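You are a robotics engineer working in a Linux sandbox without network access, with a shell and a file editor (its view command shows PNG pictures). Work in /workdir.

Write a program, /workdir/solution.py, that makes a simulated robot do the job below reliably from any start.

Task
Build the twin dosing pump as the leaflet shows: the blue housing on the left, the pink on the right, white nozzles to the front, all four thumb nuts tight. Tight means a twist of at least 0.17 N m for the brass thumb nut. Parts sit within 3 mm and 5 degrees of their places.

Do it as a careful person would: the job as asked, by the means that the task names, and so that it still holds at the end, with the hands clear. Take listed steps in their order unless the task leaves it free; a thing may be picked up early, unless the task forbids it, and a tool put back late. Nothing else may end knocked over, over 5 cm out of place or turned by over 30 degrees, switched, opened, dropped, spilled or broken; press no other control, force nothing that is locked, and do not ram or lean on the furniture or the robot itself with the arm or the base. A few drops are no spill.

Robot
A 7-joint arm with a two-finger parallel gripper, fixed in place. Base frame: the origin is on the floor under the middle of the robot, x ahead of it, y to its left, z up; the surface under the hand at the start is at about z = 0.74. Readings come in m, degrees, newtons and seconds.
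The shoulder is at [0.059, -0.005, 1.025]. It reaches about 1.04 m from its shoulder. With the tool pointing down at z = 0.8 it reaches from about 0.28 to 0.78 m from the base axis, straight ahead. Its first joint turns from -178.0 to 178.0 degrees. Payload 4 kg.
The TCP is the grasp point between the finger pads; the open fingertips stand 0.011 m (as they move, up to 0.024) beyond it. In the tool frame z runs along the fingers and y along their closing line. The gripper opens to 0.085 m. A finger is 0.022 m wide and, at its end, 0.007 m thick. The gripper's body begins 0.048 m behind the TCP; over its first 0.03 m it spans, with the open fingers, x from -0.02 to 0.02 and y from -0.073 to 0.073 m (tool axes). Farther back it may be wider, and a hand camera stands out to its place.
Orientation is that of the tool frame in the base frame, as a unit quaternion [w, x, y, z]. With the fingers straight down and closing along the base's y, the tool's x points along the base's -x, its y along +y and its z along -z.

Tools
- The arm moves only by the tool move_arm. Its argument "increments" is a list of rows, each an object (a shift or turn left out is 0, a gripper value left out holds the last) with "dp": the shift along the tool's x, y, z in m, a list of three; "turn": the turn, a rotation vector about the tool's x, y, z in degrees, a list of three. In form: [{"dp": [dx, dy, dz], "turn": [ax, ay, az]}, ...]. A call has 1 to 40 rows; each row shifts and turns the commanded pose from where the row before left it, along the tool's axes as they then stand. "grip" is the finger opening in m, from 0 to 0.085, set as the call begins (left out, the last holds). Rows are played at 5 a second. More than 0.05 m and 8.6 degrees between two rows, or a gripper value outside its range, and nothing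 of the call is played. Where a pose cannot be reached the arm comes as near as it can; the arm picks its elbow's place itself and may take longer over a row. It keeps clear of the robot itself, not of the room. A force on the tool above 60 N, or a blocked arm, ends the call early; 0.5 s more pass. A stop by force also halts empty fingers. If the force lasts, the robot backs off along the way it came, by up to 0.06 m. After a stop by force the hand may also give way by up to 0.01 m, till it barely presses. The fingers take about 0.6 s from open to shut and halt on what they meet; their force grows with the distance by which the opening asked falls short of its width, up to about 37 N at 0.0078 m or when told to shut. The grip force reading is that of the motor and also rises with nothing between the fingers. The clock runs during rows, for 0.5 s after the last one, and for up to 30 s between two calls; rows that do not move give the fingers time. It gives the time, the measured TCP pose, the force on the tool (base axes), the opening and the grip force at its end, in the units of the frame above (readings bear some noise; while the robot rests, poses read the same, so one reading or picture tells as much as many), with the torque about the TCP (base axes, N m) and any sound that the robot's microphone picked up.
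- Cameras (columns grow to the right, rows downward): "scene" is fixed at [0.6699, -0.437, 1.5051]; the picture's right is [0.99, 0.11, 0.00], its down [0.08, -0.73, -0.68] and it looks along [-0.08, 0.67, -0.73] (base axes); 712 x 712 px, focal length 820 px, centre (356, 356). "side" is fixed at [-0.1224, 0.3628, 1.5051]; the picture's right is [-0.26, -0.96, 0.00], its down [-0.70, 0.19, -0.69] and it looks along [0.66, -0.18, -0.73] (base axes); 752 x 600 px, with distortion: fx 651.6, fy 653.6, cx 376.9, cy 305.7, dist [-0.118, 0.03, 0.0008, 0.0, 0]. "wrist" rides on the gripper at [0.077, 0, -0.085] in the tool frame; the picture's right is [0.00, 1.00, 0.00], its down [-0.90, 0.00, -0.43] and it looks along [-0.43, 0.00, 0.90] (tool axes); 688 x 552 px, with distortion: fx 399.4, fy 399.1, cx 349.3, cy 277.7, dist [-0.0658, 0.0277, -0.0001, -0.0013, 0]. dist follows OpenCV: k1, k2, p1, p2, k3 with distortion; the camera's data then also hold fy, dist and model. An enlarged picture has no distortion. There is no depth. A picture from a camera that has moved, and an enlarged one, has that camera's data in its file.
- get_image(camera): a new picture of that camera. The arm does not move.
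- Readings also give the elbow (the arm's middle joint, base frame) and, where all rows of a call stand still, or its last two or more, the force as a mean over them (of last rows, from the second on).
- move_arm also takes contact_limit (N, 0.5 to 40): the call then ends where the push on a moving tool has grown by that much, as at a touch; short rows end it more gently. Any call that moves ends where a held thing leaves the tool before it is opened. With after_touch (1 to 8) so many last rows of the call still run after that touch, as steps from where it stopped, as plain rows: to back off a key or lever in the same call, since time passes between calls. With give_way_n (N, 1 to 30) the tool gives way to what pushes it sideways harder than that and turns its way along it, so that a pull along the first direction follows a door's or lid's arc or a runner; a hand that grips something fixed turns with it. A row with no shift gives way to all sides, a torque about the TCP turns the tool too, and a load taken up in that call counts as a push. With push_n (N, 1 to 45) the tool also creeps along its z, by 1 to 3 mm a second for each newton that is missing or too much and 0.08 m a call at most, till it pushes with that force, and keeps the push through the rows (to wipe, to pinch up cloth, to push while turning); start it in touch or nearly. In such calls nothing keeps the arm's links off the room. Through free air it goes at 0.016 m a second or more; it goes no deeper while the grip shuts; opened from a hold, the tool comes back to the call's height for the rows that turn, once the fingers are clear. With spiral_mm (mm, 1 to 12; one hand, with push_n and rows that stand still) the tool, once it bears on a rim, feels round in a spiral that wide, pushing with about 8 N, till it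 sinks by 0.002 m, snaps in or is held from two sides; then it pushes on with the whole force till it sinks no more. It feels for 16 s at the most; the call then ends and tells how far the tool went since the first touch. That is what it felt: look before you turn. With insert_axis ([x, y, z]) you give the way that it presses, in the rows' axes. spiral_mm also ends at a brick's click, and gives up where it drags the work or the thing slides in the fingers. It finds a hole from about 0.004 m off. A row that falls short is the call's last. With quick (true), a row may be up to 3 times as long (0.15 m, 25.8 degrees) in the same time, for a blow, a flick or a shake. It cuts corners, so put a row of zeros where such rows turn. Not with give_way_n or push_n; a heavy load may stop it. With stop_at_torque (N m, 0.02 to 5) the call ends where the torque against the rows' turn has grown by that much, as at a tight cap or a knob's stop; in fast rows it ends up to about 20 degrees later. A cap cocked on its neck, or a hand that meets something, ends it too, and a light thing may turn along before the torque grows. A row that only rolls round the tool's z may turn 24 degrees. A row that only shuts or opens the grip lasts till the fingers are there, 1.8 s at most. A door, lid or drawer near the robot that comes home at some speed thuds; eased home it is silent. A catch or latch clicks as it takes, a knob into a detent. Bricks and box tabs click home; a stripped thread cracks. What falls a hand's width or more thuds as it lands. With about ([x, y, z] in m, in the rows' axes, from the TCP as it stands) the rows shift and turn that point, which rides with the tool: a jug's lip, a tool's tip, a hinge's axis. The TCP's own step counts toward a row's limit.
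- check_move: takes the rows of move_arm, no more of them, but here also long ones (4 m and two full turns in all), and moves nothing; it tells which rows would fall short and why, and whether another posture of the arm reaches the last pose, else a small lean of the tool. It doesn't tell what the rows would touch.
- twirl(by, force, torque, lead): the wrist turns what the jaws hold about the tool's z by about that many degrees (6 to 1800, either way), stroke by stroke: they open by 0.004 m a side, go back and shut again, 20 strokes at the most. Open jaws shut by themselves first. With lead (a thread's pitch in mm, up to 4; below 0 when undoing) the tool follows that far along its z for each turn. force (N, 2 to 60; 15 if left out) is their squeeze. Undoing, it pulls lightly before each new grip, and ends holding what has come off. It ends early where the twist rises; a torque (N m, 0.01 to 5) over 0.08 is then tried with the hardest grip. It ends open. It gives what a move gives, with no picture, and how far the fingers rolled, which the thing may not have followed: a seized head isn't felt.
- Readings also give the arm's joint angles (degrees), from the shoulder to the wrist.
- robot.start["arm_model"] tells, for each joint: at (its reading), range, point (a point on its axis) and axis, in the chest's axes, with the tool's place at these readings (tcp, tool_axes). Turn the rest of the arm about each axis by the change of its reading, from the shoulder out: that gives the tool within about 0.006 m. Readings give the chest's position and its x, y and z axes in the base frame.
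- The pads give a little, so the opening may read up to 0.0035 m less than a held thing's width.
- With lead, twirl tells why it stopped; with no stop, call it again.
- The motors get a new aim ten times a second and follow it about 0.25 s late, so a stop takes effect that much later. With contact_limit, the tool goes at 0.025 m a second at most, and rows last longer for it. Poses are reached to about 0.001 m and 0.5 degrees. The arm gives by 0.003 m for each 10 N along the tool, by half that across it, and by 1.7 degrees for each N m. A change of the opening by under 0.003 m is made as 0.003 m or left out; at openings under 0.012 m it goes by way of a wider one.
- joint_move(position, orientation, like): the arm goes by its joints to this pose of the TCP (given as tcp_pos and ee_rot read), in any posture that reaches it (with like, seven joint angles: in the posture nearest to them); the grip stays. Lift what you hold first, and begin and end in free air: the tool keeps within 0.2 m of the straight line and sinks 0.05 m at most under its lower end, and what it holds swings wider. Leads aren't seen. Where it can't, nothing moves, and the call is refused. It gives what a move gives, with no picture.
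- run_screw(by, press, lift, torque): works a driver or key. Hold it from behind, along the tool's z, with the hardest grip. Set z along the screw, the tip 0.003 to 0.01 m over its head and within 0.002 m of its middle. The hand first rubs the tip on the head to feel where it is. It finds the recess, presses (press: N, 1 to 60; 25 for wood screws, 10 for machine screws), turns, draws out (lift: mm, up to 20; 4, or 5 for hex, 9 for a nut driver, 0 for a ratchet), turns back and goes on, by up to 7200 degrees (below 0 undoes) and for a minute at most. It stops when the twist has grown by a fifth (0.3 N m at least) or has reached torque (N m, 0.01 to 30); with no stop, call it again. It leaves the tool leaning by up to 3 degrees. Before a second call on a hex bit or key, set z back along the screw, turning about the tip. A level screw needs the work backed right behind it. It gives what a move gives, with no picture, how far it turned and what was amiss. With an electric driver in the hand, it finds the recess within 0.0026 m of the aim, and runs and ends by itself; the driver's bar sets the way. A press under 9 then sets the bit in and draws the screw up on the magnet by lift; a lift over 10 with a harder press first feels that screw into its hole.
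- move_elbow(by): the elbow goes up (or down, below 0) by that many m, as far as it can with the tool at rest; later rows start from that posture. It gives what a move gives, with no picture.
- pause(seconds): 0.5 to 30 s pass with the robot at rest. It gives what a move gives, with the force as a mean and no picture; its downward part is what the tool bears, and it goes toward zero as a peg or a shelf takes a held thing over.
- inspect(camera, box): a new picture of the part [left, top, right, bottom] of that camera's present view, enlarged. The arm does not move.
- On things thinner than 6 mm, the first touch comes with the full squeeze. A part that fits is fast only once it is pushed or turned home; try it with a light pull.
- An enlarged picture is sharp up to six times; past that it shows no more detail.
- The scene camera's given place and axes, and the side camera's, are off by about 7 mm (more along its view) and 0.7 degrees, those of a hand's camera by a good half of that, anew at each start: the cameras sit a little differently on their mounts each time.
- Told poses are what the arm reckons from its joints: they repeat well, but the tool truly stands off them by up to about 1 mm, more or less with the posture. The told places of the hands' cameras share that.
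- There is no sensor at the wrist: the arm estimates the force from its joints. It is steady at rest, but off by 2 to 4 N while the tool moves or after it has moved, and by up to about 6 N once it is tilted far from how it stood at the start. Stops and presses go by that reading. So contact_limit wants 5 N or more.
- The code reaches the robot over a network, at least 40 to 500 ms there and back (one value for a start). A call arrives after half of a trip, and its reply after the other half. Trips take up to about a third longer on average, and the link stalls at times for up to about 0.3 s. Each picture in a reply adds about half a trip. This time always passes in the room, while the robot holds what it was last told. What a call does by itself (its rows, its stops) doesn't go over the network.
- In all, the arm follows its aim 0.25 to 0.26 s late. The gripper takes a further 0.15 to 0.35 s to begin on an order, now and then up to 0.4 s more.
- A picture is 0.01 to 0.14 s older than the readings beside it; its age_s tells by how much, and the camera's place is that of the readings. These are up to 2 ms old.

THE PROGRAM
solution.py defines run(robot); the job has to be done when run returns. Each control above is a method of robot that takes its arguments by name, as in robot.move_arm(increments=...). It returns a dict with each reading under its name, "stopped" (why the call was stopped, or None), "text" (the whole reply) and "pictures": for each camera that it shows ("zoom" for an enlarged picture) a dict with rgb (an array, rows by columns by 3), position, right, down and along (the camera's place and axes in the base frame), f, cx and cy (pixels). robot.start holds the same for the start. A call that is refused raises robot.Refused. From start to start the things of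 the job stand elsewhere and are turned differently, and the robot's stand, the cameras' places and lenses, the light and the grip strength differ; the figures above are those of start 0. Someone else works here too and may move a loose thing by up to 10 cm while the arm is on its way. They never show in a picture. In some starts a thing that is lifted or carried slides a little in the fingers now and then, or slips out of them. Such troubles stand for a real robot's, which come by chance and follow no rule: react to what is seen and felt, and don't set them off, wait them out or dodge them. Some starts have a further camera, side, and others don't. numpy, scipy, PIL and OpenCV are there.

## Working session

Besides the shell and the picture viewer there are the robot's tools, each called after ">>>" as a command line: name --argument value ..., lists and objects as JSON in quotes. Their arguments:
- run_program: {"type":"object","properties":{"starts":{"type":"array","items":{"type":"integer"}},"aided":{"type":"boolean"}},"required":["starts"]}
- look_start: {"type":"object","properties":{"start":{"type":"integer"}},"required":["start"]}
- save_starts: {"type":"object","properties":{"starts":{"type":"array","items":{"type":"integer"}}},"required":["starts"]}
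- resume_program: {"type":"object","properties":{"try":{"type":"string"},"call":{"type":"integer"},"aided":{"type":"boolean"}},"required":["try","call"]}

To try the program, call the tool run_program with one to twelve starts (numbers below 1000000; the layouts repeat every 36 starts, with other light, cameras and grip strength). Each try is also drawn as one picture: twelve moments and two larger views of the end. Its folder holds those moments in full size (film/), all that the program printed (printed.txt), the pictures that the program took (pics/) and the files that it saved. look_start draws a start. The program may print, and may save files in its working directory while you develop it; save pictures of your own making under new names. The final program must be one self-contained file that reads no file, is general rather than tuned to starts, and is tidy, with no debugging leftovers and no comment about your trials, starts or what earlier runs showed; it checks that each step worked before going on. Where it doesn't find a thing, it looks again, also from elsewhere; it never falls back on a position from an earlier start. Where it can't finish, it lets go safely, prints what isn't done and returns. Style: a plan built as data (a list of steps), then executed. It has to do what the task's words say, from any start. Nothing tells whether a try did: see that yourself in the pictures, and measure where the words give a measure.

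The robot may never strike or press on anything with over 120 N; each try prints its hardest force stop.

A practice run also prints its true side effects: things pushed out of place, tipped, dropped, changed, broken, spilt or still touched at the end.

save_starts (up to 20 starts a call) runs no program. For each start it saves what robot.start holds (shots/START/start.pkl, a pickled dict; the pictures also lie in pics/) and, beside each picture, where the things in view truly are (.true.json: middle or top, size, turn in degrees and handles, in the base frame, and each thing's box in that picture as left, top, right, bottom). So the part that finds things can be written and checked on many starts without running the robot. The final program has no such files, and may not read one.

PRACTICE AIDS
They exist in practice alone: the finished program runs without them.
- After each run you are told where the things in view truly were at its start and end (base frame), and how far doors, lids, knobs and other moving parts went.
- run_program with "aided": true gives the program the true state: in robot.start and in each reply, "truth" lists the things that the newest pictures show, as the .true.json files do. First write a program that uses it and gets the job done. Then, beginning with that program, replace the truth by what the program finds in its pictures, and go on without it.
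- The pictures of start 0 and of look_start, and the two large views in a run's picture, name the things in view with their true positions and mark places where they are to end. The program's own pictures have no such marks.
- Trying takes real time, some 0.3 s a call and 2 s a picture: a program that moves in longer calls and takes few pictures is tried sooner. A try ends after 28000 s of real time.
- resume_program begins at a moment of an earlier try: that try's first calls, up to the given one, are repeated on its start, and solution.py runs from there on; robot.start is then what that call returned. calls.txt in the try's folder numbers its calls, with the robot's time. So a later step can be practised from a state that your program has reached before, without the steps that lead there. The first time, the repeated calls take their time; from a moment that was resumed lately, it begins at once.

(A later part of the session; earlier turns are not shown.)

```bash
cd /workdir/dev; cat p5_bench.py; cat debug.py x_drop.py x_fast.py build.py rep.sh seg.sh
```

```text
# ---------------------------------------------------------------- what is where

class Bench:
    def __init__(self):
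        self.table = TABLE_Z
        self.drive = None    # its pose
        self.built = {}      # for each step done, the pose of its part on the drive
        self.loose = []
        self.trays = []
        self.fixtures = []   # points on the trays' rims and on the leaflet
        self.spots = []      # places where a part may be set down, if there is room

    def floor(self, point):
        """The point, dropped onto the table or into the tray that lies under it."""
        inside = any((np.abs(place(inverse(tray), point)[:2]) < TRAY * MM).all() for tray in self.trays)
        return np.append(point[:2], self.table + inside * TRAY_FLOOR * MM)

    def things(self):
        on_drive = [Thing(step.kind, self.drive @ pose) for step, pose in self.built.items()]
        return [Thing(DRIVE, self.drive)] + on_drive + self.loose

    def is_new(self, thing):
        """Whether the thing stands where nothing else is known to."""
        core = thing.kind.rings[-1]
        if (np.abs(place(inverse(self.drive), thing.position)[:2]) / MM < BODY + 0.5 * core).all():
            return False
        return all(apart(thing.position, other.position) > 0.8 * (core + other.kind.rings[-1]) * MM
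                   for other in self.loose)

    def is_known(self, thing):
        return any(other.kind is thing.kind and np.linalg.norm(other.middle - thing.middle) < 0.9 * thing.kind.extent
                   for other in self.things())

    def is_standing(self, thing):
        return lean_of(thing.pose) < 5 and abs(thing.position - self.floor(thing.position))[2] < 2.5 * MM

    def is_seated(self, pose, step):
        """Whether a part at that pose is in the step's seat. A nut may be anywhere on its thread."""
        error = offset(pose, self.seat(step))
        if step.kind is NUT:
            error[2] -= np.clip(error[2], 0, THREAD - NUT_SEAT)
        return np.linalg.norm(error[:3]) < 2.8 and lean_of(pose) < 5

    def tiles(self, view):
        """The middles of tiles on the floor and on the drive that cover what the view shows."""
        eye, along, steps = view.pose[:3, 3], view.pose[:3, 2], TILE * np.arange(-4, 5)
        middle = eye + along * (self.table - eye[2]) / along[2]
        spots = [self.floor(middle + shift) for shift in lattice(steps, steps, [0])]
        spots += list(place(self.drive, lattice((-SHAFT_X, SHAFT_X), [0], (DECK, 82, NUT_SEAT))))
        return [spot for spot in spots if view.shows(spot[None]) and np.linalg.norm(spot - eye) < 0.5]

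    def obstacles(self, near, without=None, within=0.22):
        clouds = [place(thing.pose, thing.kind.bulk.skin()) for thing in self.things() if thing is not without]
        points = np.vstack(clouds + self.fixtures)
        return points[(apart(points, near) < within) & (points[:, 2] > near[2] - 8 * MM)]

    def blockers(self, thing):
        """What may hide the thing from the camera."""
        return [(other.kind.shape, other.pose, MM) for other in self.things()
                if other is not thing and apart(thing.position, other.position) < 0.08 + other.kind.radius * MM]

    def parts(self, without=()):
        """What is on the drive, as one shape."""
        shape = Shape()
        for step, pose in self.built.items():
            if step not in without:
                shape.add(step.kind.shape, pose)
        return shape

    def assembly(self, without=()):
        shape = self.parts(without)
        shape.add(DRIVE.shape, np.eye(4))
        return shape

    def group(self, step):
        """The step and those built on it, and their parts as one shape in the frame of the first."""
        steps, shape = [other for other in self.built if step in (other, other.base)], Shape()
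        for other in steps:
            shape.add(other.kind.shape, inverse(self.built[step]) @ self.built[other])
        return steps, shape

    def top_rings(self):
        """The level and the radii of the topmost large circles on the drive's left and on its right."""
        rings = [DRIVE.rings] * 2
        for step, pose in self.built.items():
            if step.kind.radius > 20:
                rings[int(pose[0, 3] > 0)] = (pose[2, 3] / MM + step.kind.rings[0], *step.kind.rings[1:])
        return rings

    def seat(self, step):
        base = self.drive if step.base is None else self.drive @ self.built[step.base]
        return base @ frame(np.array(step.spot) * MM)

    def free_spot(self, kind, hand):
        """A place with room for a part of that kind, in easy reach."""
        def cost(spot):
            room = apart(self.obstacles(spot + 9 * MM * UP), spot).min(initial=1) / MM - kind.radius
            return crowding(room / 12) + 20 * abs(apart(spot, hand.shoulder) - 0.52)
        return frame(self.floor(min(self.spots, key=cost)))


# ---------------------------------------------------------------- choosing how to hold a part

TILTS = (0, 6, -6, 12, -12, 18, -18, 24, 30, 36)
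SHIFTS = (0, 3, -3, 6, -6)
STRAY_TILTS = range(-48, 61, 6)
TWIRL_TWIST, STRAY_ROLL, LEAN_COST = 90.0, 80.0, 0.4
Hold = namedtuple("Hold", "tool width cost")
Landing = namedtuple("Landing", "yaw drop cost")


def crowding(gap):
    """The cost of passing things with that gap (mm)."""
    return 0.5 * max(0.0, 5 - gap) ** 2 if gap > 0 else 60 - 20 * gap


def regrip_cost(kind):
    """The cost of setting a part down and taking it anew."""
    return 9.0 if kind is NUT else 40.0


def tilt_for_upright(held):
    """The tilt of the tool at which a part with that pose in it stands upright."""
    return float(np.degrees(np.arctan2(held[0, 2], -held[2, 2])))


class Planner:
    def __init__(self, bench, hand):
        self.bench, self.hand = bench, hand
        self.snags = []      # tool poses at which something has failed in this step

    def awkwardness(self, tool, best_twist=0.0, most_roll=55.0):
        """The cost of that pose of the tool to the arm. Poses like those that have failed cost more."""
        if not all(self.hand.reaches(raised(tool, height)) for height in (0, 0.06)):
            return np.inf
        twist, (roll, bend) = self.hand.twist(tool), self.hand.wrist(tool)
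        if abs(twist) + roll > 170 or roll > most_roll or bend < 6:
            return np.inf
        failures = sum(apart(snag[:3, 3], tool[:3, 3]) < 0.03 and abs(snag[:3, 1] @ tool[:3, 1]) > 0.9
                       and snag[:3, 2] @ tool[:3, 2] > 0.96 for snag in self.snags)
        strain = max(0, abs(twist) + roll - 135) + max(0, roll - 25, 16 - bend)
        return 0.01 * abs(twist - best_twist) + 0.1 * strain + 6 * failures

    # ---- parts that stand upright

    def holds(self, thing):
        kind = thing.kind
        for direction, width in kind.grips:
            headings = np.arange(0, 360, 15) if direction is None else np.array([-90, 90]) + direction
            for heading, tilt, shift in product(headings + yaw_of(thing.pose), TILTS, SHIFTS):
                axes = pointing(heading, tilt)
                level = max(kind.tip, kind.ledge + 1.5 + 11 * np.sin(np.radians(abs(tilt))))
                tips = thing.position + MM * (level * UP + shift * np.cross(UP, axes[:, 1]))
                tool = frame(tips - fingertip(width) * MM * axes[:, 2], axes)
                yield Hold(tool, width, 0.12 * abs(tilt) + 0.5 * abs(shift) + self.awkwardness(tool))

    def mounting(self, step, held, width, points):
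        """The best way to bring the held part to its seat. A roller may be let go above it, to slide down its pin."""
        kind, seat = step.kind, self.bench.seat(step)
        off_axis = lean_of(held.pose) < 176 or np.linalg.norm(held.position[:2]) > 2.5 * MM
        if kind is NUT and off_axis:
            return Landing(0, 0, np.inf)
        options = []
        for yaw, drop in product(np.arange(0, 360, kind.period if kind.period > 45 else 15),
                                 (0, 4, 7, 10.5) if kind is ROLLER else (0,)):
            tool = seat @ frame(drop * MM * UP, yaw=yaw) @ inverse(held.pose)
            options.append((tool, Landing(yaw, drop, 0.3 * drop + self.awkwardness(tool, TWIRL_TWIST * (kind is NUT)))))
        best = Landing(0, 0, np.inf)
        for tool, landing in sorted(options, key=lambda option: option[1].cost):
            if landing.cost < best.cost:
                cost = landing.cost + crowding(clearance(tool, width + 4, width, points))
                best = min(best, landing._replace(cost=cost), key=lambda each: each.cost)
        return best

    def hold(self, thing, step):
        """The best way to take the thing so that it can be mounted."""
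        around = self.bench.obstacles(thing.position, thing)
        at_seat = self.bench.obstacles(self.bench.seat(step)[:3, 3])
        best, landings = Hold(None, 0, np.inf), {}
        for tool, width, cost in sorted(self.holds(thing), key=lambda hold: hold.cost):
            if cost >= best.cost:
                break
            cost += crowding(clearance(tool, width + 8, width, around))
            if cost < best.cost:
                held = Thing(thing.kind, inverse(tool) @ thing.pose)
                period = thing.kind.period if thing.kind.period > 45 else 1
                key = *np.round(held.position, 4), round(heading_of(inverse(held.pose))) % period
                if key not in landings:
                    landings[key] = min(self.mounting(step, held, width, at_seat).cost, regrip_cost(thing.kind))
                if cost + landings[key] < best.cost and self.hand.can_travel(tool, CLEAR_Z):
                    best = Hold(tool, width, cost + landings[key])
        if best.tool is None:
            raise Trouble(f"the {thing.kind.name} is out of reach")
        return best

    # ---- parts that lie anyhow

    def stray_holds(self, thing):
        """The closing line crosses the part's axis and is about level; the hand tilts about it."""
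        level_direction = np.degrees(np.arctan2(-thing.pose[2, 0], thing.pose[2, 1]))
        for direction, width, low, high in thing.kind.girths:
            for angle in np.arange(0, 360, 20) + level_direction if direction is None else (direction, direction + 180):
                closing = thing.pose[:3, :3] @ turn([0, 0, angle])[:, 0]
                if abs(closing[2]) > 0.65:
                    continue
                ahead = np.cross(UP, closing) / np.linalg.norm(closing[:2])
                for tilt in STRAY_TILTS:
                    axes = np.column_stack([ahead, closing, np.cross(ahead, closing)]) @ turn([0, tilt, 0])
                    for level, shift, depth in product(spaced(low + 1.8, high - 1.8, 4), (-7, -3.5, 0, 3.5, 7), (3, 8)):
                        pad = axes @ [shift, 0, fingertip(width) - depth]
                        tool = frame(place(thing.pose, level * MM * UP) - pad * MM, axes)
                        margin = 0.3 * abs(shift) - 0.5 * depth + 4 + 0.3 * abs(level - (low + high) / 2)
                        yield Hold(tool, width, 0.04 * abs(tilt) + 10 * abs(closing[2]) + margin)

    @staticmethod
    def release(held, width):
        """How the tool stands over a spot on the floor to let go of a part as upright as can be, and the cost."""
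        best, wanted = Hold(None, width, np.inf), tilt_for_upright(held.pose)
        for tilt in sorted([np.clip(wanted, -55, 70), *range(-55, 71, 5)], key=lambda tilt: abs(wrap(tilt - wanted))):
            cost = LEAN_COST * abs(wrap(tilt - wanted))
            if cost < best.cost:
                tool = frame(rotation=pointing(0, tilt))
                part = Thing(held.kind, tool @ held.pose)
                bottom = held.kind.bulk.lowest(part.pose)
                fall = max(0.0, bottom - hand_bottom(tool, width + 10, width) + 1.2 * MM)
                tool[:3, 3] = -part.middle[0], -part.middle[1], fall - bottom
                cost += 0.04 * abs(tilt) + 0.25 * (fall / MM) ** 2
                best = min(best, Hold(tool, width, cost), key=lambda each: each.cost)
        return best

    def setting_down(self, held, width):
        """The pose of the tool at which the held part is set down on a free spot."""
        spot, over = self.bench.free_spot(held.kind, self.hand), self.release(held, width).tool
        points = self.bench.obstacles(spot[:3, 3] + 9 * MM * UP, within=0.33)
        # A part that is left on its side lies across the arm, where the hand can lean either way.
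        across = 0.1 * (lean_of(over @ held.pose) > 45)
        tools = [pose @ over for pose in spun(spot, range(0, 360, 15))]
        costs = [self.awkwardness(tool, most_roll=STRAY_ROLL) + across * abs(abs(self.hand.twist(tool)) - 90)
                 + crowding(clearance(tool, width + 10, width, points)) for tool in tools]
        for index in np.argsort(costs)[:6]:
            if self.hand.can_travel(tools[index], CLEAR_Z):
                return tools[index]
        raise Trouble(f"there is no place to set down the {held.kind.name}")

    def stray_hold(self, thing):
        """The best way to take a part that lies anyhow, so that it can be set down more upright."""
        kind, floor = thing.kind, self.bench.floor(thing.position)
        floor[2] = max(floor[2], kind.bulk.lowest(thing.pose) - MM)
        around = self.bench.obstacles(floor + 9 * MM * UP, within=0.33)
        body = np.vstack([place(pose, kind.bulk.skin()) for pose in spun(thing.pose, (0, 180))])
        options = []
        for hold in self.stray_holds(thing):
            if hand_bottom(hold.tool, hold.width + 10, hold.width) > floor[2] + 1.2 * MM:
                held = Thing(kind, inverse(hold.tool) @ thing.pose)
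                wanted = tilt_for_upright(held.pose)
                options.append((hold.cost + LEAN_COST * max(0, wanted - 70, -55 - wanted), hold, held))
        best = Hold(None, 0, np.inf)
        for least, (tool, width, cost), held in sorted(options, key=lambda option: option[0]):
            if least >= best.cost:
                break
            cost += self.awkwardness(tool, most_roll=STRAY_ROLL)
            if cost < best.cost:
                cost += self.release(held, width).cost
            if cost < best.cost and clearance(tool, width + 10, width + 4, body) > 0.5:
                cost += crowding(clearance(tool, width + 10, width, around))
                if cost < best.cost and self.hand.can_travel(tool, CLEAR_Z):
                    best = Hold(tool, width, cost)
        if best.tool is None:
            raise DeadEnd(f"the {kind.name} lies out of reach")
        return best


# ================= development hooks
import pickle, sys, time, os
np.set_printoptions(precision=2, suppress=True, linewidth=170)
_LOG = open('log.txt', 'w'); _N = [0]; _JOB = [None]
def note(*a):
    t = _JOB[0].hand.reply.get('t') if _JOB[0] else 0
    print(f'[{t}]', *a, file=_LOG, flush=True)
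_fit = fit
def fit(shape, pose, views, spread, reaches=(1.5, 0.8, 0.4), expected=None, axes=np.eye(3)):
    f = _fit(shape, pose, views, spread, reaches, expected, axes)
    who = [sys._getframe(i).f_code.co_name for i in (1, 2, 3)]
    if any(w in QUIET for w in who): return f
    _N[0] += 1
    d = offset(f.pose, pose if expected is None else expected)
    d = np.concatenate([d[:3] @ axes, d[3:] @ axes])
    name = next((k.name for k in (DRIVE, ROTOR, ROLLER, CAGE, BLUE, PINK, NUT) if k.shape is shape), 'shape')
    note(f'  fit{_N[0]}', who[1] if who[0] == 'locate' else who[0], name, d, f'{f.share:.2f}/{f.count}', (f.pose[:3, 3] * 1e3).round(1), round(yaw_of(f.pose), 1))
    v = max(views[::-1], key=lambda v: v.scale(f.pose[:3, 3]))
    im = v.rgb[:, :, ::-1].copy()
    for p in v.outline(shape, f.pose)[2]:
        cv2.circle(im, (int(round(p[0] * 16)), int(round(p[1] * 16))), 24, (0, 255, 0), -1, cv2.LINE_AA, 4)
    cv2.imwrite(f'fit{_N[0]:03d}.jpg', im, [cv2.IMWRITE_JPEG_QUALITY, 80])
    return f
QUIET = ('detect', 'detect_drive', 'detect_trays', 'stray_fits', 'triangulate', 'fit_stray')
_init = Job.__init__
def _init2(self, robot):
    _init(self, robot); _JOB[0] = self
Job.__init__ = _init2
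def _trace(cls, name, show):
    f = getattr(cls, name)
    def g(self, *a, **k):
        t0 = time.process_time()
        try: r = f(self, *a, **k)
        except Trouble as e:
            if not getattr(e, 'seen', False): note('TROUBLE in', name, e); e.seen = True
            raise
        if show: note(name, show(self, a, r), f'cpu {time.process_time() - t0:.1f}')
        return r
    setattr(cls, name, g)
def _hold(self, a, r):
    t = r.tool
    return f'{a[0].kind.name} twist {self.hand.twist(t):.0f} tilt {turn_of(pointing(heading_of(t)).T @ t[:3, :3])[1]:.0f} rel {(inverse(t) @ a[0].pose)[:3, 3] * 1e3} w {r.width} cost {r.cost:.1f}'
_trace(Planner, 'hold', _hold)
_trace(Job, 'do', lambda s, a, r: f'{a[0].name} DONE joints {s.hand.reply["joint angles"]} {s.hand.wrist(s.hand.pose)}')
_trace(Job, 'calibrate', lambda s, a, r: offset(s.eyes.correction, np.eye(4)))
_trace(Hand, 'set_grip', lambda s, a, r: f'{a[0]} -> {r:.1f} {s.reply["finger_force"]} N {s.reply["force"]}')
_trace(Hand, 'feel', lambda s, a, r: f'left {r:.1f} {s.reply["force"]} {"STOP" if s.reply["stopped"] else ""}')
_trace(Job, 'find_front', lambda s, a, r: f'{s.bench.drive[:3, 3] * 1e3} {yaw_of(s.bench.drive):.1f}')
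_trace(Job, 'survey', lambda s, a, r: f'trays {len(s.bench.trays)} leaflet {len(s.bench.fixtures[-1]) if s.bench.fixtures else 0} ' + str({k.name: sum(t.kind is k for t in s.bench.loose) for k in PARTS}))
_trace(Job, 'set_down', lambda s, a, r: '')
_trace(Job, 'get_bearings', None)
_trace(Hand, 'can_travel', None)
def _spy(name, show):
    f = globals()[name]
    def g(*a, **k):
        r = f(*a, **k); note('  ', name, show(a, r)); return r
    globals()[name] = g
_spy('label_contrast', lambda a, r: f'{r:.2f}')
_spy('facing', lambda a, r: f'{r:.2f}')
_spy('calibrate', lambda a, r: np.array(r[2]))
_confirm = Job.confirm
def _confirm2(self, thing):
    _confirm(self, thing); note('   confirm', thing.kind.name, thing in self.bench.loose)
Job.confirm = _confirm2
_follow = Hand.follow
def _follow2(self, *a, **k):
    r = _follow(self, *a, **k)
    if r and 'contact_limit' not in k: note('STOPPED', r, self.reply['force'], self.reply['grip_width'], self.reply['tcp_pos'])
    if 'sound' in self.reply or 'heard' in self.reply: note('SOUND', self.reply.get('sound'), self.reply.get('heard'))
    return r
Hand.follow = _follow2
_insist = Job.insist
def _insist2(self, action, *a):
    if time.time() - _T0 > LIMIT: raise Trouble('dev time limit')
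    return _insist(self, action, *a)
Job.insist = _insist2
_T0, LIMIT = time.time(), 12000
_unwind = Hand.unwind
def _unwind2(self):
    j = self.joints; _unwind(self)
    if self.joints is not j: note('UNWOUND', j, self.joints)
Hand.unwind = _unwind2
_run = Hand.run
def _run2(self, poses, grip=None):
    try: _run(self, poses, grip)
    except Trouble:
        note('RUNFAIL', offset(self.pose, poses[-1]), self.joints, self.twist(poses[-1]), self.wrist(poses[-1]), self.reply['text'].splitlines()[-1][:200]); raise
Hand.run = _run2
_tri, _NEX = triangulate, [0]
def triangulate(kind, spot, views):
    f = _tri(kind, spot, views); _NEX[0] += 1; ims = []
    for v in views:
        im = v.rgb[:, :, ::-1].copy()
        for p in v.outline(kind.allround, f.pose)[2]:
            cv2.circle(im, (int(round(p[0] * 16)), int(round(p[1] * 16))), 24, (0, 255, 0), -1, cv2.LINE_AA, 4)
        ims.append(cv2.resize(im, (400, 320), interpolation=cv2.INTER_AREA))
    cv2.imwrite(f'ex{_NEX[0]:02d}.jpg', np.hstack(ims))
    pickle.dump((kind.name, spot, [(cv2.imencode('.jpg', v.rgb, [1, 95])[1], v.pose, v.focal, v.centre, v.tool) for v in views], f.pose), open(f'ex{_NEX[0]:02d}.pkl', 'wb'))
    note('  ex', _NEX[0]); return f
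_trace(Planner, 'stray_hold', _hold)
_trace(Job, 'search', lambda s, a, r: 'found')
_trace(Job, 'retrieve', lambda s, a, r: f'RETRIEVED {a[0].name} {"in seat" if a[0] in s.bench.built else ""}')
_recover = Job.recover
def _recover2(self):
    had = self.held; _recover(self)
    if had and self.held is None: note('DROP', had.kind.name, self.stray * 1e3)
Job.recover = _recover2

# ---- dev: deliberate test drops, no run-down
def _screw(self, step): self.let_go()
Job.screw = _screw
_mount, _DROPPED = Job.mount, set()
def _mount2(self, step):
    if step not in _DROPPED and step in _TEST:
        _DROPPED.add(step); hand = self.hand
        share = _RNG.uniform(0.0, 0.95); at = hand.aim[:3, 3] + share * (self.bench.seat(step)[:3, 3] - hand.aim[:3, 3])
        tilt = _RNG.choice([0, 45, 70, 85, 85]); at[2] = self.level() + 0.02 * (tilt > 50)
        pose = hand.within_reach(frame(at, pointing(hand.bearing(at) + _RNG.choice([-90, 90]), tilt)))
        note('TESTDROP', step.name, round(share, 2), tilt)
        try: hand.travel(pose, self.level())
        except Trouble: pass
        hand.follow([hand.aim] * 3, WIDE_OPEN)
        raise Trouble('test drop')
    return _mount(self, step)
Job.mount = _mount2
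def run(robot):
    global _RNG, _TEST
    _RNG = np.random.default_rng(int(abs(robot.start['tcp_pos'][1]) * 1e4) + SEED)
    job = Job(robot)
    job.insist(job.get_bearings); job.insist(job.survey)
    plan = [PLAN[i] for i in (0, 2, 3, 4, 5, 10, 12, 14, 15)]
    _TEST = [PLAN[i] for i in (0, 2, 3, 10, 12, 14, 15)]
    for step in plan:
        if step.base and step.base not in job.bench.built: continue
        if step.kind is NUT and PLAN[12] not in job.bench.built: continue
        try: job.insist(job.do, step)
        except Trouble as e:
            print('skipped', step.name, e); note('SKIPPED', step.name, e); job.stray = None
            if job.held: break
            _DROPPED.discard(step); _TEST = [s for s in _TEST if s is not step]
            try: job.insist(job.do, step)
            except Trouble: job.stray = None
    job.withdraw()
SEED = 0

# ---- dev: no run-down, go on after a lost part, look at drops
def _screw(self, step): self.let_go()
Job.screw = _screw
TRIES = 4
_recover = Job.recover
def _recover2(self):
    had = self.held; at = place(self.hand.pose, had.position) if had else None
    _recover(self)
    if had and self.held is None:
        _DROPS.append(1); n = len(_DROPS)
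        note('DROP', had.kind.name, at * 1e3, 'rel drive', place(inverse(self.bench.drive), at) * 1e3)
        spot = np.append(at[:2], 0.76)
        self.hand.travel(self.eyes.station(spot, self.hand.bearing(spot), 0, 0.33), 0.95, WIDE_OPEN)
        cv2.imwrite(f'drop{n}.jpg', self.view().rgb[:, :, ::-1])
        cv2.imwrite(f'dropz{n}.jpg', self.view(spot, 70).rgb[:, :, ::-1])
Job.recover, _DROPS = _recover2, []
def _find(self, step):
    if step.kind in _GONE and not any(t.kind is step.kind for t in self.bench.loose): raise Trouble('gone')
    try: return _find0(self, step)
    except Trouble: _GONE.add(step.kind); raise
_find0, Job.find, _GONE = Job.find, _find, set()
def run(robot):
    job = Job(robot)
    job.insist(job.get_bearings); job.insist(job.survey)
    for step in PLAN:
        if step.base and step.base not in job.bench.built: continue
        if step.kind is NUT and not any(s.kind.period == 360 and s.spot[0] * step.spot[0] > 0 for s in job.bench.built): continue
        try: job.insist(job.do, step)
        except Trouble as e:
            print('skipped', step.name, e)
            if job.held: break
    job.withdraw()
import sys
parts=['p1_vision.py','p2_parts.py','p3_hand.py','p4_eyes.py','p4b_strays.py','p5_bench.py','p6_job.py']+[a+'.py' for a in sys.argv[1:]]
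open('/workdir/solution.py','w').write(''.join(open('/workdir/dev/'+p).read() for p in parts))
#!/bin/bash
# rep.sh run-prefix
cd /workdir/runs
for d in $1_start*; do echo "== $d end $(stat -c %y $d/log.txt | cut -c12-16) done $(grep -c DONE $d/log.txt)"; grep "TROUBLE\|STOPPED\|SOUND\|UNWOUND\|RUNFAIL\|DROP" $d/log.txt | grep -v "TROUBLE.*a move was stopped" | sed 's/TROUBLE in [a-z_]* //; s/; the commanded pose is now the measured one//; s/  */ /g' | head -${2:-8} | cut -c1-170; done
#!/bin/bash
# seg.sh run t0 t1
awk -F'[][]' -v a=$2 -v b=$3 '$2+0>=a && $2+0<=b' /workdir/runs/$1/log.txt | grep -v "fit[0-9]* confirm\|   confirm" | sed 's/np.int64//; s/np.float64//; s/ cpu [0-9.]*$//; s/  */ /g' | cut -c1-${4:-190}
```

```bash
cd /workdir/runs; for s in 1 5; do echo == $s; grep -n "TESTDROP\|RETRIEVED\|SKIPPED\|TROUBLE\|examine\|stray_hold\|release\|DONE" 025_start$s/log.txt | sed 's/np.int64//; s/np.float64//; s/ cpu [0-9.]*$//; s/  */ /g; s/joints.*//' | cut -d: -f2- | cut -c1-150; done
```

```text
== 1
[138.1] TESTDROP left rotor 0.5 85
[146.5] TROUBLE in do test drop
[180.4] examine rotor 0.73/653 [473.12 -39.05 739.11] 0 [-0. -0. 1.]
[180.4] retrieve RETRIEVED left rotor 
[227.3] do left rotor DONE 
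[245.2] TESTDROP roller 1 of the left rotor 0.6 45
[254.4] TROUBLE in do test drop
[290.7] examine roller 0.92/280 [443.29 -59.83 739.34] 0 [-0. -0.01 1. ]
[290.7] retrieve RETRIEVED roller 1 of the left rotor 
[330.2] TROUBLE in do the fingers met something beside the roller
[389.5] do roller 1 of the left rotor DONE 
[424.7] TESTDROP roller 2 of the left rotor 0.73 85
[434.0] TROUBLE in do test drop
[473.8] examine roller 0.85/278 [496.21 325.99 749.76] 90 [-0.09 -1. -0. ]
[473.8] stray_hold roller twist 48 tilt -42 rel [-3.53 0. 30.62] w 14 cost 11.9
[505.6] release 0 99 -1.7 [-55.7, 68.8, -21.7, 67.0, -21.9, 72.2, 129.8]
[546.5] examine roller 0.87/281 [ 551.69 -195.55 743.19] 1 [0. 0.01 1. ]
[546.5] retrieve RETRIEVED roller 2 of the left rotor 
[588.5] do roller 2 of the left rotor DONE 
[643.4] do roller 3 of the left rotor DONE 
[702.1] do roller 4 of the left rotor DONE 
[720.2] TESTDROP cage of the left rotor 0.64 85
[730.0] TROUBLE in do test drop
[763.0] examine roller cage 0.95/470 [536.45 -32.63 739.7 ] 0 [-0. 0. 1.]
[763.0] retrieve RETRIEVED cage of the left rotor 
[801.8] do cage of the left rotor DONE 
[818.7] TESTDROP blue housing 0.26 45
[826.6] TROUBLE in do test drop
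[1016.9] TROUBLE in search no blue housing was found
[1025.7] SKIPPED blue housing no blue housing was found
[1110.0] TROUBLE in do the fingers met something beside the blue housing
[1155.7] do blue housing DONE 
[1175.4] TESTDROP front thumb nut on the left 0.14 85
[1185.1] TROUBLE in do test drop
[1218.3] examine thumb nut 0.84/542 [588.15 336.7 755.88] 90 [-0.56 0.83 -0. ]
[1218.3] stray_hold thumb nut twist 90 tilt -30 rel [-9.7 0. 26.34] w 24.6 cost 8.7
[1247.6] release 0 99 -1.2 [-45.6, 74.0, 6.6, 60.5, -51.5, 92.2, 145.7]
[1284.7] examine thumb nut 0.86/557 [ 551.62 -194.74 743.72] 1 [ 0.01 -0. 1. ]
[1284.7] retrieve RETRIEVED front thumb nut on the left 
[1335.8] do front thumb nut on the left DONE 
[1353.7] TESTDROP back thumb nut on the left 0.25 45
[1361.8] TROUBLE in do test drop
[1395.3] examine thumb nut 0.70/648 [ 528.52 -193.29 756.29] 180 [-0. -0. -1.]
[1395.3] stray_hold thumb nut twist 107 tilt 60 rel [-1.96 0. 17.87] w 24.6 cost 48.0
[1426.4] release 80 -81 -1.6 [-27.2, 64.6, 32.1, 73.5, -60.4, 86.0, -29.0]
[1461.7] examine thumb nut 0.78/577 [ 543.56 -197.73 755.55] 90 [0.26 0.97 0. ]
[1461.7] stray_hold thumb nut twist 95 tilt -6 rel [-14.64 0. 16.94] w 24.6 cost 13.9
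[1487.7] release 19 98 -1.3 [-54.7, 78.3, -14.1, 57.1, -36.9, 88.4, 138.3]
[1524.8] examine thumb nut 0.78/557 [ 549.61 -198.12 743.23] 1 [0.02 0. 1. ]
[1524.8] retrieve RETRIEVED back thumb nut on the left 
[1575.0] do back thumb nut on the left DONE 
== 5
[144.9] TESTDROP left rotor 0.69 85
[153.4] TROUBLE in do test drop
[200.2] examine rotor 0.71/72 [ 519.22 -161.04 797.69] 178 [-0.03 0. -1. ]
[200.2] stray_hold rotor twist 74 tilt -24 rel [ 6.29 -0. 16.18] w 50 cost 111.0
[269.2] TROUBLE in retrieve the fingers did not close on the rotor
[299.9] examine rotor 0.60/146 [ 519.23 -160.75 798.27] 179 [-0.01 -0.01 -1. ]
[299.9] stray_hold rotor twist -99 tilt -24 rel [ 6.24 0. 16.21] w 50 cost 109.0
[372.3] TROUBLE in retrieve the fingers did not close on the rotor
[404.4] examine rotor 0.00/0 [ 519.49 -160.89 795.96] 176 [-0.07 0.01 -1. ]
[417.9] examine rotor 0.66/149 [ 519.28 -160.87 798.31] 179 [ 0.02 0.01 -1. ]
[417.9] stray_hold rotor twist 35 tilt 0 rel [-0.04 -0. 16.04] w 50 cost 110.4
[490.6] TROUBLE in retrieve the fingers did not close on the rotor
[521.6] examine rotor 0.60/81 [ 519.26 -160.36 797.71] 177 [-0.04 -0.02 -1. ]
[521.6] stray_hold rotor twist -73 tilt -24 rel [ 6.23 0. 16.21] w 50 cost 112.3
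[596.2] TROUBLE in retrieve a move was stopped: stopped in row 3: the held thing left the tool; the commanded pose is now the measured one
[626.4] examine rotor 0.63/106 [ 518.83 -159.96 798.63] 178 [ 0.03 -0.03 -1. ]
[626.4] stray_hold rotor twist -70 tilt -18 rel [ 6.39 -0. 16.15] w 50 cost 109.2
[702.2] TROUBLE in retrieve the fingers did not close on the rotor
[733.5] examine rotor 0.67/116 [ 518.98 -160.06 798.13] 178 [-0.01 -0.03 -1. ]
[733.5] stray_hold rotor twist -64 tilt 0 rel [-0.05 0. 16.04] w 50 cost 111.7
[812.5] TROUBLE in retrieve the fingers did not close on the rotor
[842.6] examine rotor 0.67/54 [ 519.42 -160.01 798.63] 178 [-0.03 -0.02 -1. ]
[842.6] stray_hold rotor twist -100 tilt -0 rel [-0.06 0. 16.04] w 50 cost 112.3
[920.1] TROUBLE in retrieve the fingers did not close on the rotor
[923.5] SKIPPED left rotor the fingers did not close on the rotor
[973.4] do left rotor DONE 
[992.5] TESTDROP roller 1 of the left rotor 0.72 0
[998.8] TROUBLE in do test drop
[1035.1] examine roller 0.67/275 [ 538.68 -257.11 746.23] 90 [ 0.87 -0.48 0.01]
[1035.1] stray_hold roller twist -1 tilt -30 rel [-5.24 0. 28.28] w 14 cost 13.9
[1052.9] TROUBLE in set_down the arm fell short of its aim
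[1067.1] release 0 -106 -1.5 [-4.4, 81.5, 42.9, 55.0, 5.7, 86.9, -123.6]
[1107.8] examine roller 0.29/281 [ 155.71 -482.93 753.12] 44 [-0.69 0.02 0.72]
[1119.5] examine roller 0.76/281 [ 415.91 -369.81 743.97] 0 [-0. 0. 1.]
[1119.5] retrieve RETRIEVED roller 1 of the left rotor 
[1157.9] do roller 1 of the left rotor DONE 
[1175.5] TESTDROP roller 2 of the left rotor 0.65 85
[1185.1] TROUBLE in do test drop
[1224.3] examine roller 0.34/270 [ 245.5 -245.93 751.04] 75 [ 0.96 -0. 0.27]
[1236.2] examine roller 0.00/0 [ 502.48 -167.65 821.48] 179 [-0. 0.01 -1. ]
[1248.8] examine roller 0.36/233 [ 502.06 -171.55 828.65] 179 [-0.01 0.01 -1. ]
[1277.1] examine roller 0.00/0 [ 502.39 -166.97 804.92] 2 [-0.01 -0.04 1. ]
[1306.8] examine roller 0.71/119 [ 502.5 -167.85 821.16] 178 [-0. 0.03 -1. ]
[1319.4] examine roller 0.00/0 [ 502.39 -167.43 820.37] 179 [-0.01 0.01 -1. ]
[1332.5] examine roller 0.35/248 [ 541.19 -378.8 745.81] 84 [ 0.99 -0. 0.11]
[1360.9] examine roller 0.00/0 [ 502.37 -167.47 803.96] 1 [-0. -0.02 1. ]
[1373.5] examine roller 0.00/0 [ 502.35 -167.56 804.09] 0 [ 0. -0. 1.]
[1386.8] examine roller 0.37/282 [ 248.81 -285.02 737.61] 108 [ 0.95 0. -0.31]
[1416.4] examine roller 0.00/0 [ 502.12 -167.66 804.62] 1 [0.01 0.01 1. ]
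[1428.9] examine roller 0.31/277 [ 737.47 -206.9 740.82] 96 [ 0.2 0.97 -0.11]
[1456.6] examine roller 0.00/0 [ 502.11 -167.39 804.55] 1 [ 0.01 -0.01 1. ]
[1469.3] examine roller 1.00/12 [ 498.05 -195.17 785.56] 74 [0.5 0.82 0.27]
[1469.3] stray_hold roller twist 81 tilt -12 rel [-4.34 0. 23.37] w 14 cost 156.1
[1483.5] TROUBLE in retrieve the fingers met something beside the roller
[1520.4] examine roller 0.90/29 [ 503.29 -166.91 805.49] 3 [-0.03 0.04 1. ]
[1533.1] examine roller 0.30/265 [ 523.23 -193.56 842.04] 90 [-0.77 0.64 0. ]
[1560.8] examine roller 0.94/16 [ 502.73 -166.59 820.93] 176 [ 0.04 -0.06 -1. ]
[1573.3] examine roller 0.00/0 [ 502.56 -167.2 807.23] 3 [-0. -0.05 1. ]
[1586.0] examine roller 1.00/13 [ 500.97 -197.86 787.51] 79 [0.43 0.88 0.2 ]
[1586.0] stray_hold roller twist 88 tilt 36 rel [-14.27 0. 17.76] w 14 cost 150.2
[1600.0] TROUBLE in retrieve the fingers met something beside the roller
[1636.8] examine roller 0.50/6 [ 502.84 -166.41 820.74] 179 [-0.01 -0. -1. ]
[1649.5] examine roller 0.32/264 [ 523.05 -194.2 841.95] 90 [-0.76 0.65 0. ]
[1662.1] examine roller 0.75/9 [ 512.39 -185.94 787.96] 96 [-0.29 -0.95 -0.1 ]
[1662.1] stray_hold roller twist 98 tilt 18 rel [-4.79 0. 20.06] w 14 cost 188.7
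[1675.9] TROUBLE in retrieve the fingers met something beside the roller
[1712.8] examine roller 1.00/17 [ 502.57 -166.45 805.09] 1 [0.02 0.01 1. ]
[1725.4] examine roller 0.30/273 [ 538.93 -134.88 844.99] 78 [0.9 0.38 0.21]
[1738.1] examine roller 0.58/8 [ 502.86 -199.22 792.26] 85 [0.44 0.89 0.08]
[1738.1] stray_hold roller twist 87 tilt -6 rel [-6.96 0. 23.7 ] w 14 cost 131.7
[1750.7] TROUBLE in retrieve the fingers met something beside the roller
[1787.6] examine roller 0.30/30 [ 506.95 -182.95 795.36] 100 [-0.52 -0.84 -0.17]
[1800.2] examine roller 1.00/24 [ 503.49 -166.98 805.28] 4 [-0.04 0.05 1. ]
[1812.8] examine roller 0.00/12 [ 490.39 -192.74 787.66] 92 [ 0.82 -0.57 -0.04]
[1840.3] examine roller 1.00/23 [ 504.17 -168.38 806.09] 9 [-0.07 0.14 0.99]
[1852.8] examine roller 0.54/139 [ 503.02 -166.35 821.25] 178 [-0.01 0.03 -1. ]
[1881.9] examine roller 0.71/63 [ 503.09 -166.09 806.13] 0 [0. 0.01 1. ]
[1894.2] examine roller 0.32/279 [ 737.59 -206.58 740.14] 96 [ 0.2 0.97 -0.11]
[1922.5] examine roller 0.44/177 [ 493.05 -160.25 808.28] 101 [ 0.92 -0.35 -0.19]
[1935.1] examine roller 0.63/151 [ 502.93 -168.88 825.38] 179 [ 0.01 0.01 -1. ]
[1948.0] examine roller 0.33/242 [ 541.56 -379.94 742.55] 84 [ 0.99 -0. 0.11]
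[1976.4] examine roller 0.42/266 [ 498.28 -175.98 817.45] 56 [0.36 0.75 0.56]
[1988.8] examine roller 0.28/237 [ 508.8 -155.54 837.77] 144 [-0.28 -0.52 -0.8 ]
[2001.1] examine roller 0.36/116 [ 493.92 -160. 804.33] 102 [ 0.98 -0.05 -0.21]
[2029.5] examine roller 1.00/24 [ 503.31 -166.65 805.33] 1 [-0.01 0.02 1. ]
[2042.0] examine roller 0.00/0 [ 503.72 -188.49 783.27] 92 [-0.97 0.24 -0.04]
[2054.4] examine roller 0.85/26 [ 502.32 -165.87 805.4 ] 2 [ 0.02 -0.02 1. ]
[2081.6] examine roller 0.38/249 [ 500.97 -171.05 812.14] 1 [-0. -0.01 1. ]
[2094.1] examine roller 0.40/77 [ 505.03 -158.63 807.7 ] 36 [-0.16 -0.56 0.81]
[2106.4] examine roller 0.37/19 [ 502.55 -159.88 808.09] 160 [-0.28 -0.2 -0.94]
[2131.1] examine roller 0.31/267 [ 728.04 -124.31 754.62] 110 [ 0.58 -0.74 -0.34]
[2143.1] examine roller 0.28/270 [770.93 25.74 756.7 ] 112 [ 0.04 0.92 -0.38]
[2155.5] examine roller 0.36/275 [737.86 -55.61 748.92] 66 [-0.7 0.59 0.41]
[2181.9] examine roller 0.51/236 [ 452.92 -263.69 787.07] 68 [-0.36 0.86 0.37]
[2181.9] stray_hold roller twist -33 tilt -48 rel [-5.72 0. 27.4 ] w 14 cost 16.0
[2200.1] TROUBLE in retrieve the fingers did not close on the roller
[2235.2] examine roller 0.42/5 [ 502.6 -166.39 820.97] 178 [ 0. 0.03 -1. ]
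[2247.7] examine roller 0.41/27 [ 507.15 -160.15 803.6 ] 34 [-0.27 -0.48 0.83]
[2260.6] examine roller 0.32/214 [ 403.15 -246.69 815.38] 88 [0.45 0.89 0.03]
[2287.5] examine roller 0.93/29 [ 502.9 -166.31 821.49] 180 [-0. -0.01 -1. ]
[2299.8] examine roller 0.41/199 [ 503.76 -167.38 829.45] 172 [-0.07 0.13 -0.99]
[2327.5] examine roller 0.51/167 [ 503. -168.49 809.67] 2 [-0.01 -0.03 1. ]
[2340.4] examine roller 0.56/122 [ 555.28 -373.96 767.81] 81 [0.99 0. 0.15]
[2340.4] stray_hold roller twist 38 tilt 12 rel [ 5.2 0. 20.99] w 14 cost 182.4
[2351.9] TROUBLE in retrieve the fingers met something beside the roller
[2383.0] examine roller 0.35/247 [ 619.6 -412.8 764.69] 103 [ 0.97 -0. -0.23]
[2395.5] examine roller 0.33/126 [ 557.55 -432.11 743.41] 60 [0.58 0.64 0.5 ]
[2407.5] examine roller 0.39/237 [ 619.85 -356.02 749.33] 83 [0.99 0.03 0.12]
[2435.0] examine roller 0.00/0 [ 502.65 -166.96 805.67] 1 [ 0. -0.03 1. ]
[2447.5] examine roller 0.48/93 [ 504.52 -159.84 808.03] 30 [-0.1 -0.49 0.86]
[2460.3] examine roller 0.80/96 [ 555.6 -379.83 774.83] 81 [ 0.99 -0. 0.15]
[2460.3] stray_hold roller twist 38 tilt 12 rel [ 5.2 0. 20.99] w 14 cost 180.3
[2470.9] TROUBLE in retrieve the fingers met something beside the roller
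[2474.4] SKIPPED roller 2 of the left rotor the fingers met something beside the roller
[2513.2] do roller 2 of the left rotor DONE 
[2561.3] do roller 3 of the left rotor DONE 
[2615.1] do roller 4 of the left rotor DONE 
[2631.9] TESTDROP cage of the left rotor 0.13 85
[2642.4] TROUBLE in do test drop
[2672.3] examine roller cage 0.89/470 [459.67 -78.69 750.36] 0 [0. 0.01 1. ]
[2672.3] stray_hold roller cage twist 9 tilt 0 rel [-0.01 0. 31.08] w 14.9 cost 2.7
[2692.4] TROUBLE in retrieve the fingers did not close on the roller cage
[2720.3] examine roller cage 0.87/466 [459.49 -78.54 750.08] 0 [0.01 0. 1. ]
[2720.3] stray_hold roller cage twist -24 tilt -0 rel [-0.04 0. 31.08] w 14.9 cost 2.8
[2739.1] TROUBLE in retrieve the fingers did not close on the roller cage
[2767.9] examine roller cage 0.84/466 [459.52 -78.71 750.47] 0 [0. 0. 1.]
[2767.9] stray_hold roller cage twist 41 tilt 0 rel [-0.05 0. 31.08] w 14.9 cost 2.9
[2785.5] TROUBLE in retrieve the fingers did not close on the roller cage
[2815.0] examine roller cage 0.74/467 [459.42 -78.69 749.98] 0 [0.01 0. 1. ]
[2815.0] stray_hold roller cage twist -64 tilt -0 rel [ 0.01 -0. 31.08] w 14.9 cost 3.2
[2835.9] TROUBLE in retrieve the fingers did not close on the roller cage
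[2866.5] examine roller cage 0.79/466 [459.52 -78.62 750.28] 0 [0. 0. 1.]
[2866.5] stray_hold roller cage twist 86 tilt -0 rel [-0.04 -0. 31.08] w 14.9 cost 3.4
[2883.7] TROUBLE in retrieve the fingers did not close on the roller cage
[2914.7] examine roller cage 0.81/467 [459.57 -78.79 749.85] 0 [0. 0. 1.]
[2914.7] stray_hold roller cage twist 45 tilt -18 rel [ 3.71 -0. 32.7 ] w 14.9 cost 5.1
[2934.8] TROUBLE in retrieve the fingers did not close on the roller cage
[2965.5] examine roller cage 0.75/466 [459.6 -78.48 750.43] 0 [ 0. -0. 1.]
[2965.5] stray_hold roller cage twist 87 tilt -18 rel [ 3.79 0. 32.68] w 14.9 cost 5.8
[2985.0] TROUBLE in retrieve the fingers did not close on the roller cage
[2988.8] SKIPPED cage of the left rotor the fingers did not close on the roller cage
[3013.3] TROUBLE in do a move was stopped: stopped in row 5: the held thing left the tool; the commanded pose is now the measured one
[3041.4] examine roller cage 0.94/469 [459.5 -78.6 750.11] 0 [0. 0. 1.]
[3041.4] stray_hold roller cage twist 6 tilt -18 rel [ 3.75 0. 32.69] w 14.9 cost 5.7
[3062.2] TROUBLE in retrieve the fingers did not close on the roller cage
[3092.5] examine roller cage 0.93/468 [ 514.58 -163.27 828.22] 0 [0. 0. 1.]
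[3092.5] stray_hold roller cage twist 27 tilt -0 rel [-0.01 0. 31.08] w 14.9 cost 2.8
[3117.5] release 0 1 0.1 [-54.1, 46.8, -12.7, 91.6, 13.5, 43.0, -9.5]
[3147.3] examine roller cage 0.97/467 [ 416.13 -370.65 743.99] 0 [0. 0. 1.]
[3147.3] retrieve RETRIEVED cage of the left rotor 
[3183.1] do cage of the left rotor DONE 
[3199.3] TESTDROP blue housing 0.61 0
[3205.0] TROUBLE in do test drop
[3237.8] examine blue housing 0.51/668 [556.56 -59.88 767.37] 65 [-0.46 0.78 0.42]
[3237.8] stray_hold blue housing twist -52 tilt 12 rel [37.24 0. 35.41] w 73.6 cost 4.9
[3275.2] release 0 -58 -0.3 [-67.5, 75.1, -8.5, 44.5, -25.1, 101.8, -38.5]
[3429.5] TROUBLE in search no blue housing was found
[3436.3] SKIPPED blue housing no blue housing was found
[3503.1] do blue housing DONE 
[3519.7] TESTDROP front thumb nut on the left 0.72 0
[3527.4] TROUBLE in do test drop
[3559.0] examine thumb nut 0.83/557 [532.33 -45.59 739.57] 1 [0.01 0.01 1. ]
[3559.0] retrieve RETRIEVED front thumb nut on the left 
[3611.8] do front thumb nut on the left DONE 
[3629.2] TESTDROP back thumb nut on the left 0.67 0
[3635.9] TROUBLE in do test drop
[3667.0] examine thumb nut 0.74/648 [ 482.36 -297.2 752.66] 180 [ 0. -0.01 -1. ]
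[3667.0] stray_hold thumb nut twist -43 tilt -12 rel [-1.24 0. 15.09] w 24.6 cost 48.4
[3697.8] release 103 108 -0.4 [-35.7, 86.7, -52.9, 64.1, 4.0, 84.2, 121.6]
[3731.6] examine thumb nut 0.78/578 [500.92 98.82 755.55] 90 [-0.55 0.84 0. ]
[3731.6] stray_hold thumb nut twist -73 tilt 48 rel [ 7.46 0. 29.1 ] w 24.6 cost 11.5
[3762.3] release 0 1 -0.0 [10.7, 72.6, -10.5, 47.2, 8.5, 102.8, -3.8]
[3792.3] examine thumb nut 0.80/556 [501. 109.51 743.92] 1 [-0. 0.01 1. ]
[3792.3] retrieve RETRIEVED back thumb nut on the left 
[3816.5] TROUBLE in do a move was stopped: stopped in row 5: the held thing left the tool; the commanded pose is now the measured one
[3845.8] examine thumb nut 0.81/557 [ 612.82 -481.05 743.82] 0 [0. 0. 1.]
[3845.8] retrieve RETRIEVED back thumb nut on the left 
[3877.6] release 1 1 0.8 [-45.2, 43.4, 2.0, 98.9, -2.9, 32.1, 4.0]
[3926.2] do back thumb nut on the left DONE 
```

```bash
cd /workdir/dev; ./seg.sh 025_start1 826 1030 130 | head -20; echo; ./seg.sh 025_start5 3275 3440 130 | head -20; for s in 9 14; do echo == $s; grep -n "TESTDROP\|RETRIEVED\|SKIPPED\|TROUBLE\|examine\|stray_hold\|release" ../runs/025_start$s/log.txt | grep -v "test drop" | sed 's/np.int64//; s/np.float64//; s/ cpu [0-9.]*$//; s/  */ /g; s/joints.*//; s/rel \[.*\] w/w/; s/^\(.*release [^[]*\)\[.*/\1/' | cut -d: -f2- | cut -c1-100 | awk '{k=$2 $3 $4; if (k==p) n++; else n=0; p=k; if (n<2) print}' | head -48; done
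```

```text
[826.6] SOUND None thud
[826.6] TROUBLE in do test drop
[829.4] DROP blue housing [596.28 276.37 948.94]
[933.5] lead 0.49 [234.06 699.08 739.56] 0.47/223 90
[933.5] lead 0.43 [241.28 681.95 739.56] 0.50/226 90
[933.5] lead 0.38 [221.65 730.49 739.56] 0.43/253 90
[1016.9] TROUBLE in search no blue housing was found
[1025.7] SKIPPED blue housing no blue housing was found

[3275.2] feel left 11.7 [2.6, -0.7, 2.1] STOP
[3275.2] release 0 -58 -0.3 [-67.5, 75.1, -8.5, 44.5, -25.1, 101.8, -38.5]
[3277.5] set_grip 83.6 -> 84.0 0.0 N [2.5, -0.5, 1.7]
[3280.4] set_down 
[3429.5] TROUBLE in search no blue housing was found
[3436.3] SKIPPED blue housing no blue housing was found
== 9
[145.2] TESTDROP left rotor 0.28 85
[188.7] examine rotor 0.59/149 [499.49 -79.73 682.18] 57 [-0.01 0.84 0.55]
[188.7] TROUBLE in stray_hold the rotor lies out of reach
[194.2] SKIPPED left rotor the rotor lies out of reach
[252.4] TESTDROP roller 1 of the left rotor 0.82 70
[300.4] examine roller 0.91/45 [388.6 98.84 744.76] 0 [ 0. -0. 1.]
[314.2] examine roller 0.91/275 [405.64 -99.1 750.63] 90 [ 0.12 0.99 -0. ]
[314.2] stray_hold roller twist -81 tilt -12 w 14 cost 15.1
[344.6] release 13 85 -2.7 
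[385.4] examine roller 0.95/280 [ 413.4 -473.07 743.79] 0 [-0. 0. 1.]
[385.4] retrieve RETRIEVED roller 1 of the left rotor 
[444.3] TESTDROP roller 2 of the left rotor 0.01 45
[487.2] examine roller 0.97/280 [393.97 73.04 744.22] 0 [0. 0. 1.]
[487.2] retrieve RETRIEVED roller 2 of the left rotor 
[644.5] TESTDROP cage of the left rotor 0.42 70
[683.0] examine roller cage 0.95/470 [470.66 15.58 754.11] 0 [0. 0. 1.]
[683.0] stray_hold roller cage twist 8 tilt -0 w 14.9 cost 2.6
[702.8] TROUBLE in retrieve the fingers did not close on the roller cage
[729.5] examine roller cage 0.94/467 [470.61 15.4 754.29] 0 [0. 0. 1.]
[729.5] stray_hold roller cage twist -32 tilt 0 w 14.9 cost 2.9
[749.6] TROUBLE in retrieve the fingers did not close on the roller cage
[775.6] examine roller cage 0.93/467 [470.82 15.56 754.47] 0 [ 0. -0. 1.]
[775.6] stray_hold roller cage twist 42 tilt -0 w 14.9 cost 2.9
[794.6] TROUBLE in retrieve the fingers did not close on the roller cage
[822.0] examine roller cage 0.93/467 [470.72 15.35 754.36] 0 [0. 0. 1.]
[822.0] stray_hold roller cage twist -77 tilt 0 w 14.9 cost 3.3
[844.6] TROUBLE in retrieve the fingers did not close on the roller cage
[873.2] examine roller cage 0.92/467 [470.73 15.53 754.46] 0 [0. 0. 1.]
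[873.2] stray_hold roller cage twist 4 tilt -18 w 14.9 cost 4.7
[895.0] TROUBLE in retrieve the fingers did not close on the roller cage
[922.5] examine roller cage 0.93/467 [470.79 15.5 754.35] 0 [0. 0. 1.]
[922.5] stray_hold roller cage twist -38 tilt -18 w 14.9 cost 5.0
[947.7] TROUBLE in retrieve the fingers did not close on the roller cage
[973.8] examine roller cage 0.82/467 [470.68 15.61 754.53] 0 [0. 0. 1.]
[973.8] stray_hold roller cage twist 39 tilt -18 w 14.9 cost 5.0
[992.8] TROUBLE in retrieve the fingers did not close on the roller cage
[996.7] SKIPPED cage of the left rotor the fingers did not close on the roller cage
[1052.6] TESTDROP blue housing 0.3 70
[1096.3] examine blue housing 0.64/549 [ 570.76 -201.81 770.65] 83 [ 0.57 -0.81 0.13]
[1096.3] stray_hold blue housing twist -30 tilt -24 w 73.6 cost 4.2
[1134.2] release 0 -97 0.2 
[1309.9] TROUBLE in search no blue housing was found
[1318.6] SKIPPED blue housing no blue housing was found
[1399.4] TESTDROP front thumb nut on the left 0.49 85
[1442.9] examine thumb nut 0.83/586 [495.84 -36.48 756.56] 90 [-0.15 -0.99 0. ]
[1442.9] stray_hold thumb nut twist -92 tilt -12 w 24.6 cost 11.3
[1475.9] release 13 96 -2.0 
[1512.3] examine thumb nut 0.80/556 [593.28 -43.67 744.13] 1 [0.01 0.01 1. ]
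== 14
[132.0] TESTDROP left rotor 0.8 85
[175.9] examine rotor 0.45/157 [ 404.26 -212.4 802.03] 170 [-0.05 -0.16 -0.99]
[189.3] examine rotor 0.67/78 [ 404.43 -212.58 797.95] 175 [-0.08 0.01 -1. ]
[189.3] stray_hold rotor twist -153 tilt -0 w 50 cost 112.0
[253.2] TROUBLE in retrieve the fingers did not close on the rotor
[284.9] examine rotor 0.60/107 [ 403.83 -212.85 798.12] 179 [ 0.01 0.01 -1. ]
[284.9] stray_hold rotor twist 93 tilt -18 w 50 cost 108.7
[343.2] TROUBLE in retrieve the fingers did not close on the rotor
[374.5] examine rotor 0.43/46 [ 403.54 -212.29 796.39] 173 [-0.1 0.06 -0.99]
[388.0] examine rotor 0.67/153 [ 404.04 -213.2 798.47] 178 [ 0.04 0.01 -1. ]
[388.0] stray_hold rotor twist 107 tilt 60 w 50 cost 109.0
[451.7] TROUBLE in retrieve the fingers did not close on the rotor
[484.6] examine rotor 0.81/438 [385.76 -95.98 765.7 ] 114 [-0.68 0.61 -0.41]
[484.6] stray_hold rotor twist 154 tilt -6 w 50 cost 25.3
[518.2] release 43 -105 -1.2 
[553.0] examine rotor 0.75/653 [419.84 -8.7 744.37] 0 [-0. -0. 1.]
[553.0] retrieve RETRIEVED left rotor 
[610.6] TESTDROP roller 1 of the left rotor 0.39 70
[655.2] examine roller 0.83/272 [421.81 -65.1 750.22] 91 [ 0.19 0.98 -0.02]
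[655.2] stray_hold roller twist 86 tilt -6 w 14 cost 17.1
[684.1] release 20 -106 -1.1 
[723.8] examine roller 0.82/280 [422.25 -5.94 743.59] 0 [-0. -0. 1.]
[723.8] retrieve RETRIEVED roller 1 of the left rotor 
[782.4] TESTDROP roller 2 of the left rotor 0.49 70
[828.4] examine roller 0.64/260 [ 393.12 -311.3 745.39] 82 [-0.76 0.63 0.15]
[828.4] stray_hold roller twist 3 tilt -6 w 14 cost 18.4
[854.2] release 27 -106 -1.9 
[892.2] examine roller 0.92/280 [423.48 -4.1 743.93] 0 [-0.01 0. 1. ]
[892.2] retrieve RETRIEVED roller 2 of the left rotor 
[1029.8] TESTDROP cage of the left rotor 0.02 70
[1068.7] examine roller cage 0.95/468 [500.12 1.35 744.32] 0 [-0. -0. 1.]
[1068.7] retrieve RETRIEVED cage of the left rotor 
[1122.1] TESTDROP blue housing 0.37 85
[1168.2] examine blue housing 0.68/678 [431.71 28.87 774.41] 83 [-0.67 -0.73 0.13]
[1168.2] stray_hold blue housing twist -131 tilt -6 w 73.6 cost 8.3
[1208.5] release 6 95 -1.2 
[1379.5] TROUBLE in search no blue housing was found
[1387.4] SKIPPED blue housing no blue housing was found
[1482.3] TESTDROP front thumb nut on the left 0.05 70
[1522.0] examine thumb nut 0.81/574 [ 472.13 -528.56 756.83] 90 [0.74 0.67 0.01]
[1522.0] stray_hold thumb nut twist 93 tilt -18 w 24.6 cost 11.0
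[1544.8] release 12 96 -1.3 
[1579.4] examine thumb nut 0.76/556 [ 295.2 -504. 739.94] 0 [ 0. -0.01 1. ]
[1579.4] retrieve RETRIEVED front thumb nut on the left 
[1643.6] TESTDROP back thumb nut on the left 0.78 70
[1683.7] examine thumb nut 0.80/544 [ 470.18 -126.57 739.86] 1 [ 0.02 -0. 1. ]
[1683.7] retrieve RETRIEVED back thumb nut on the left 
```

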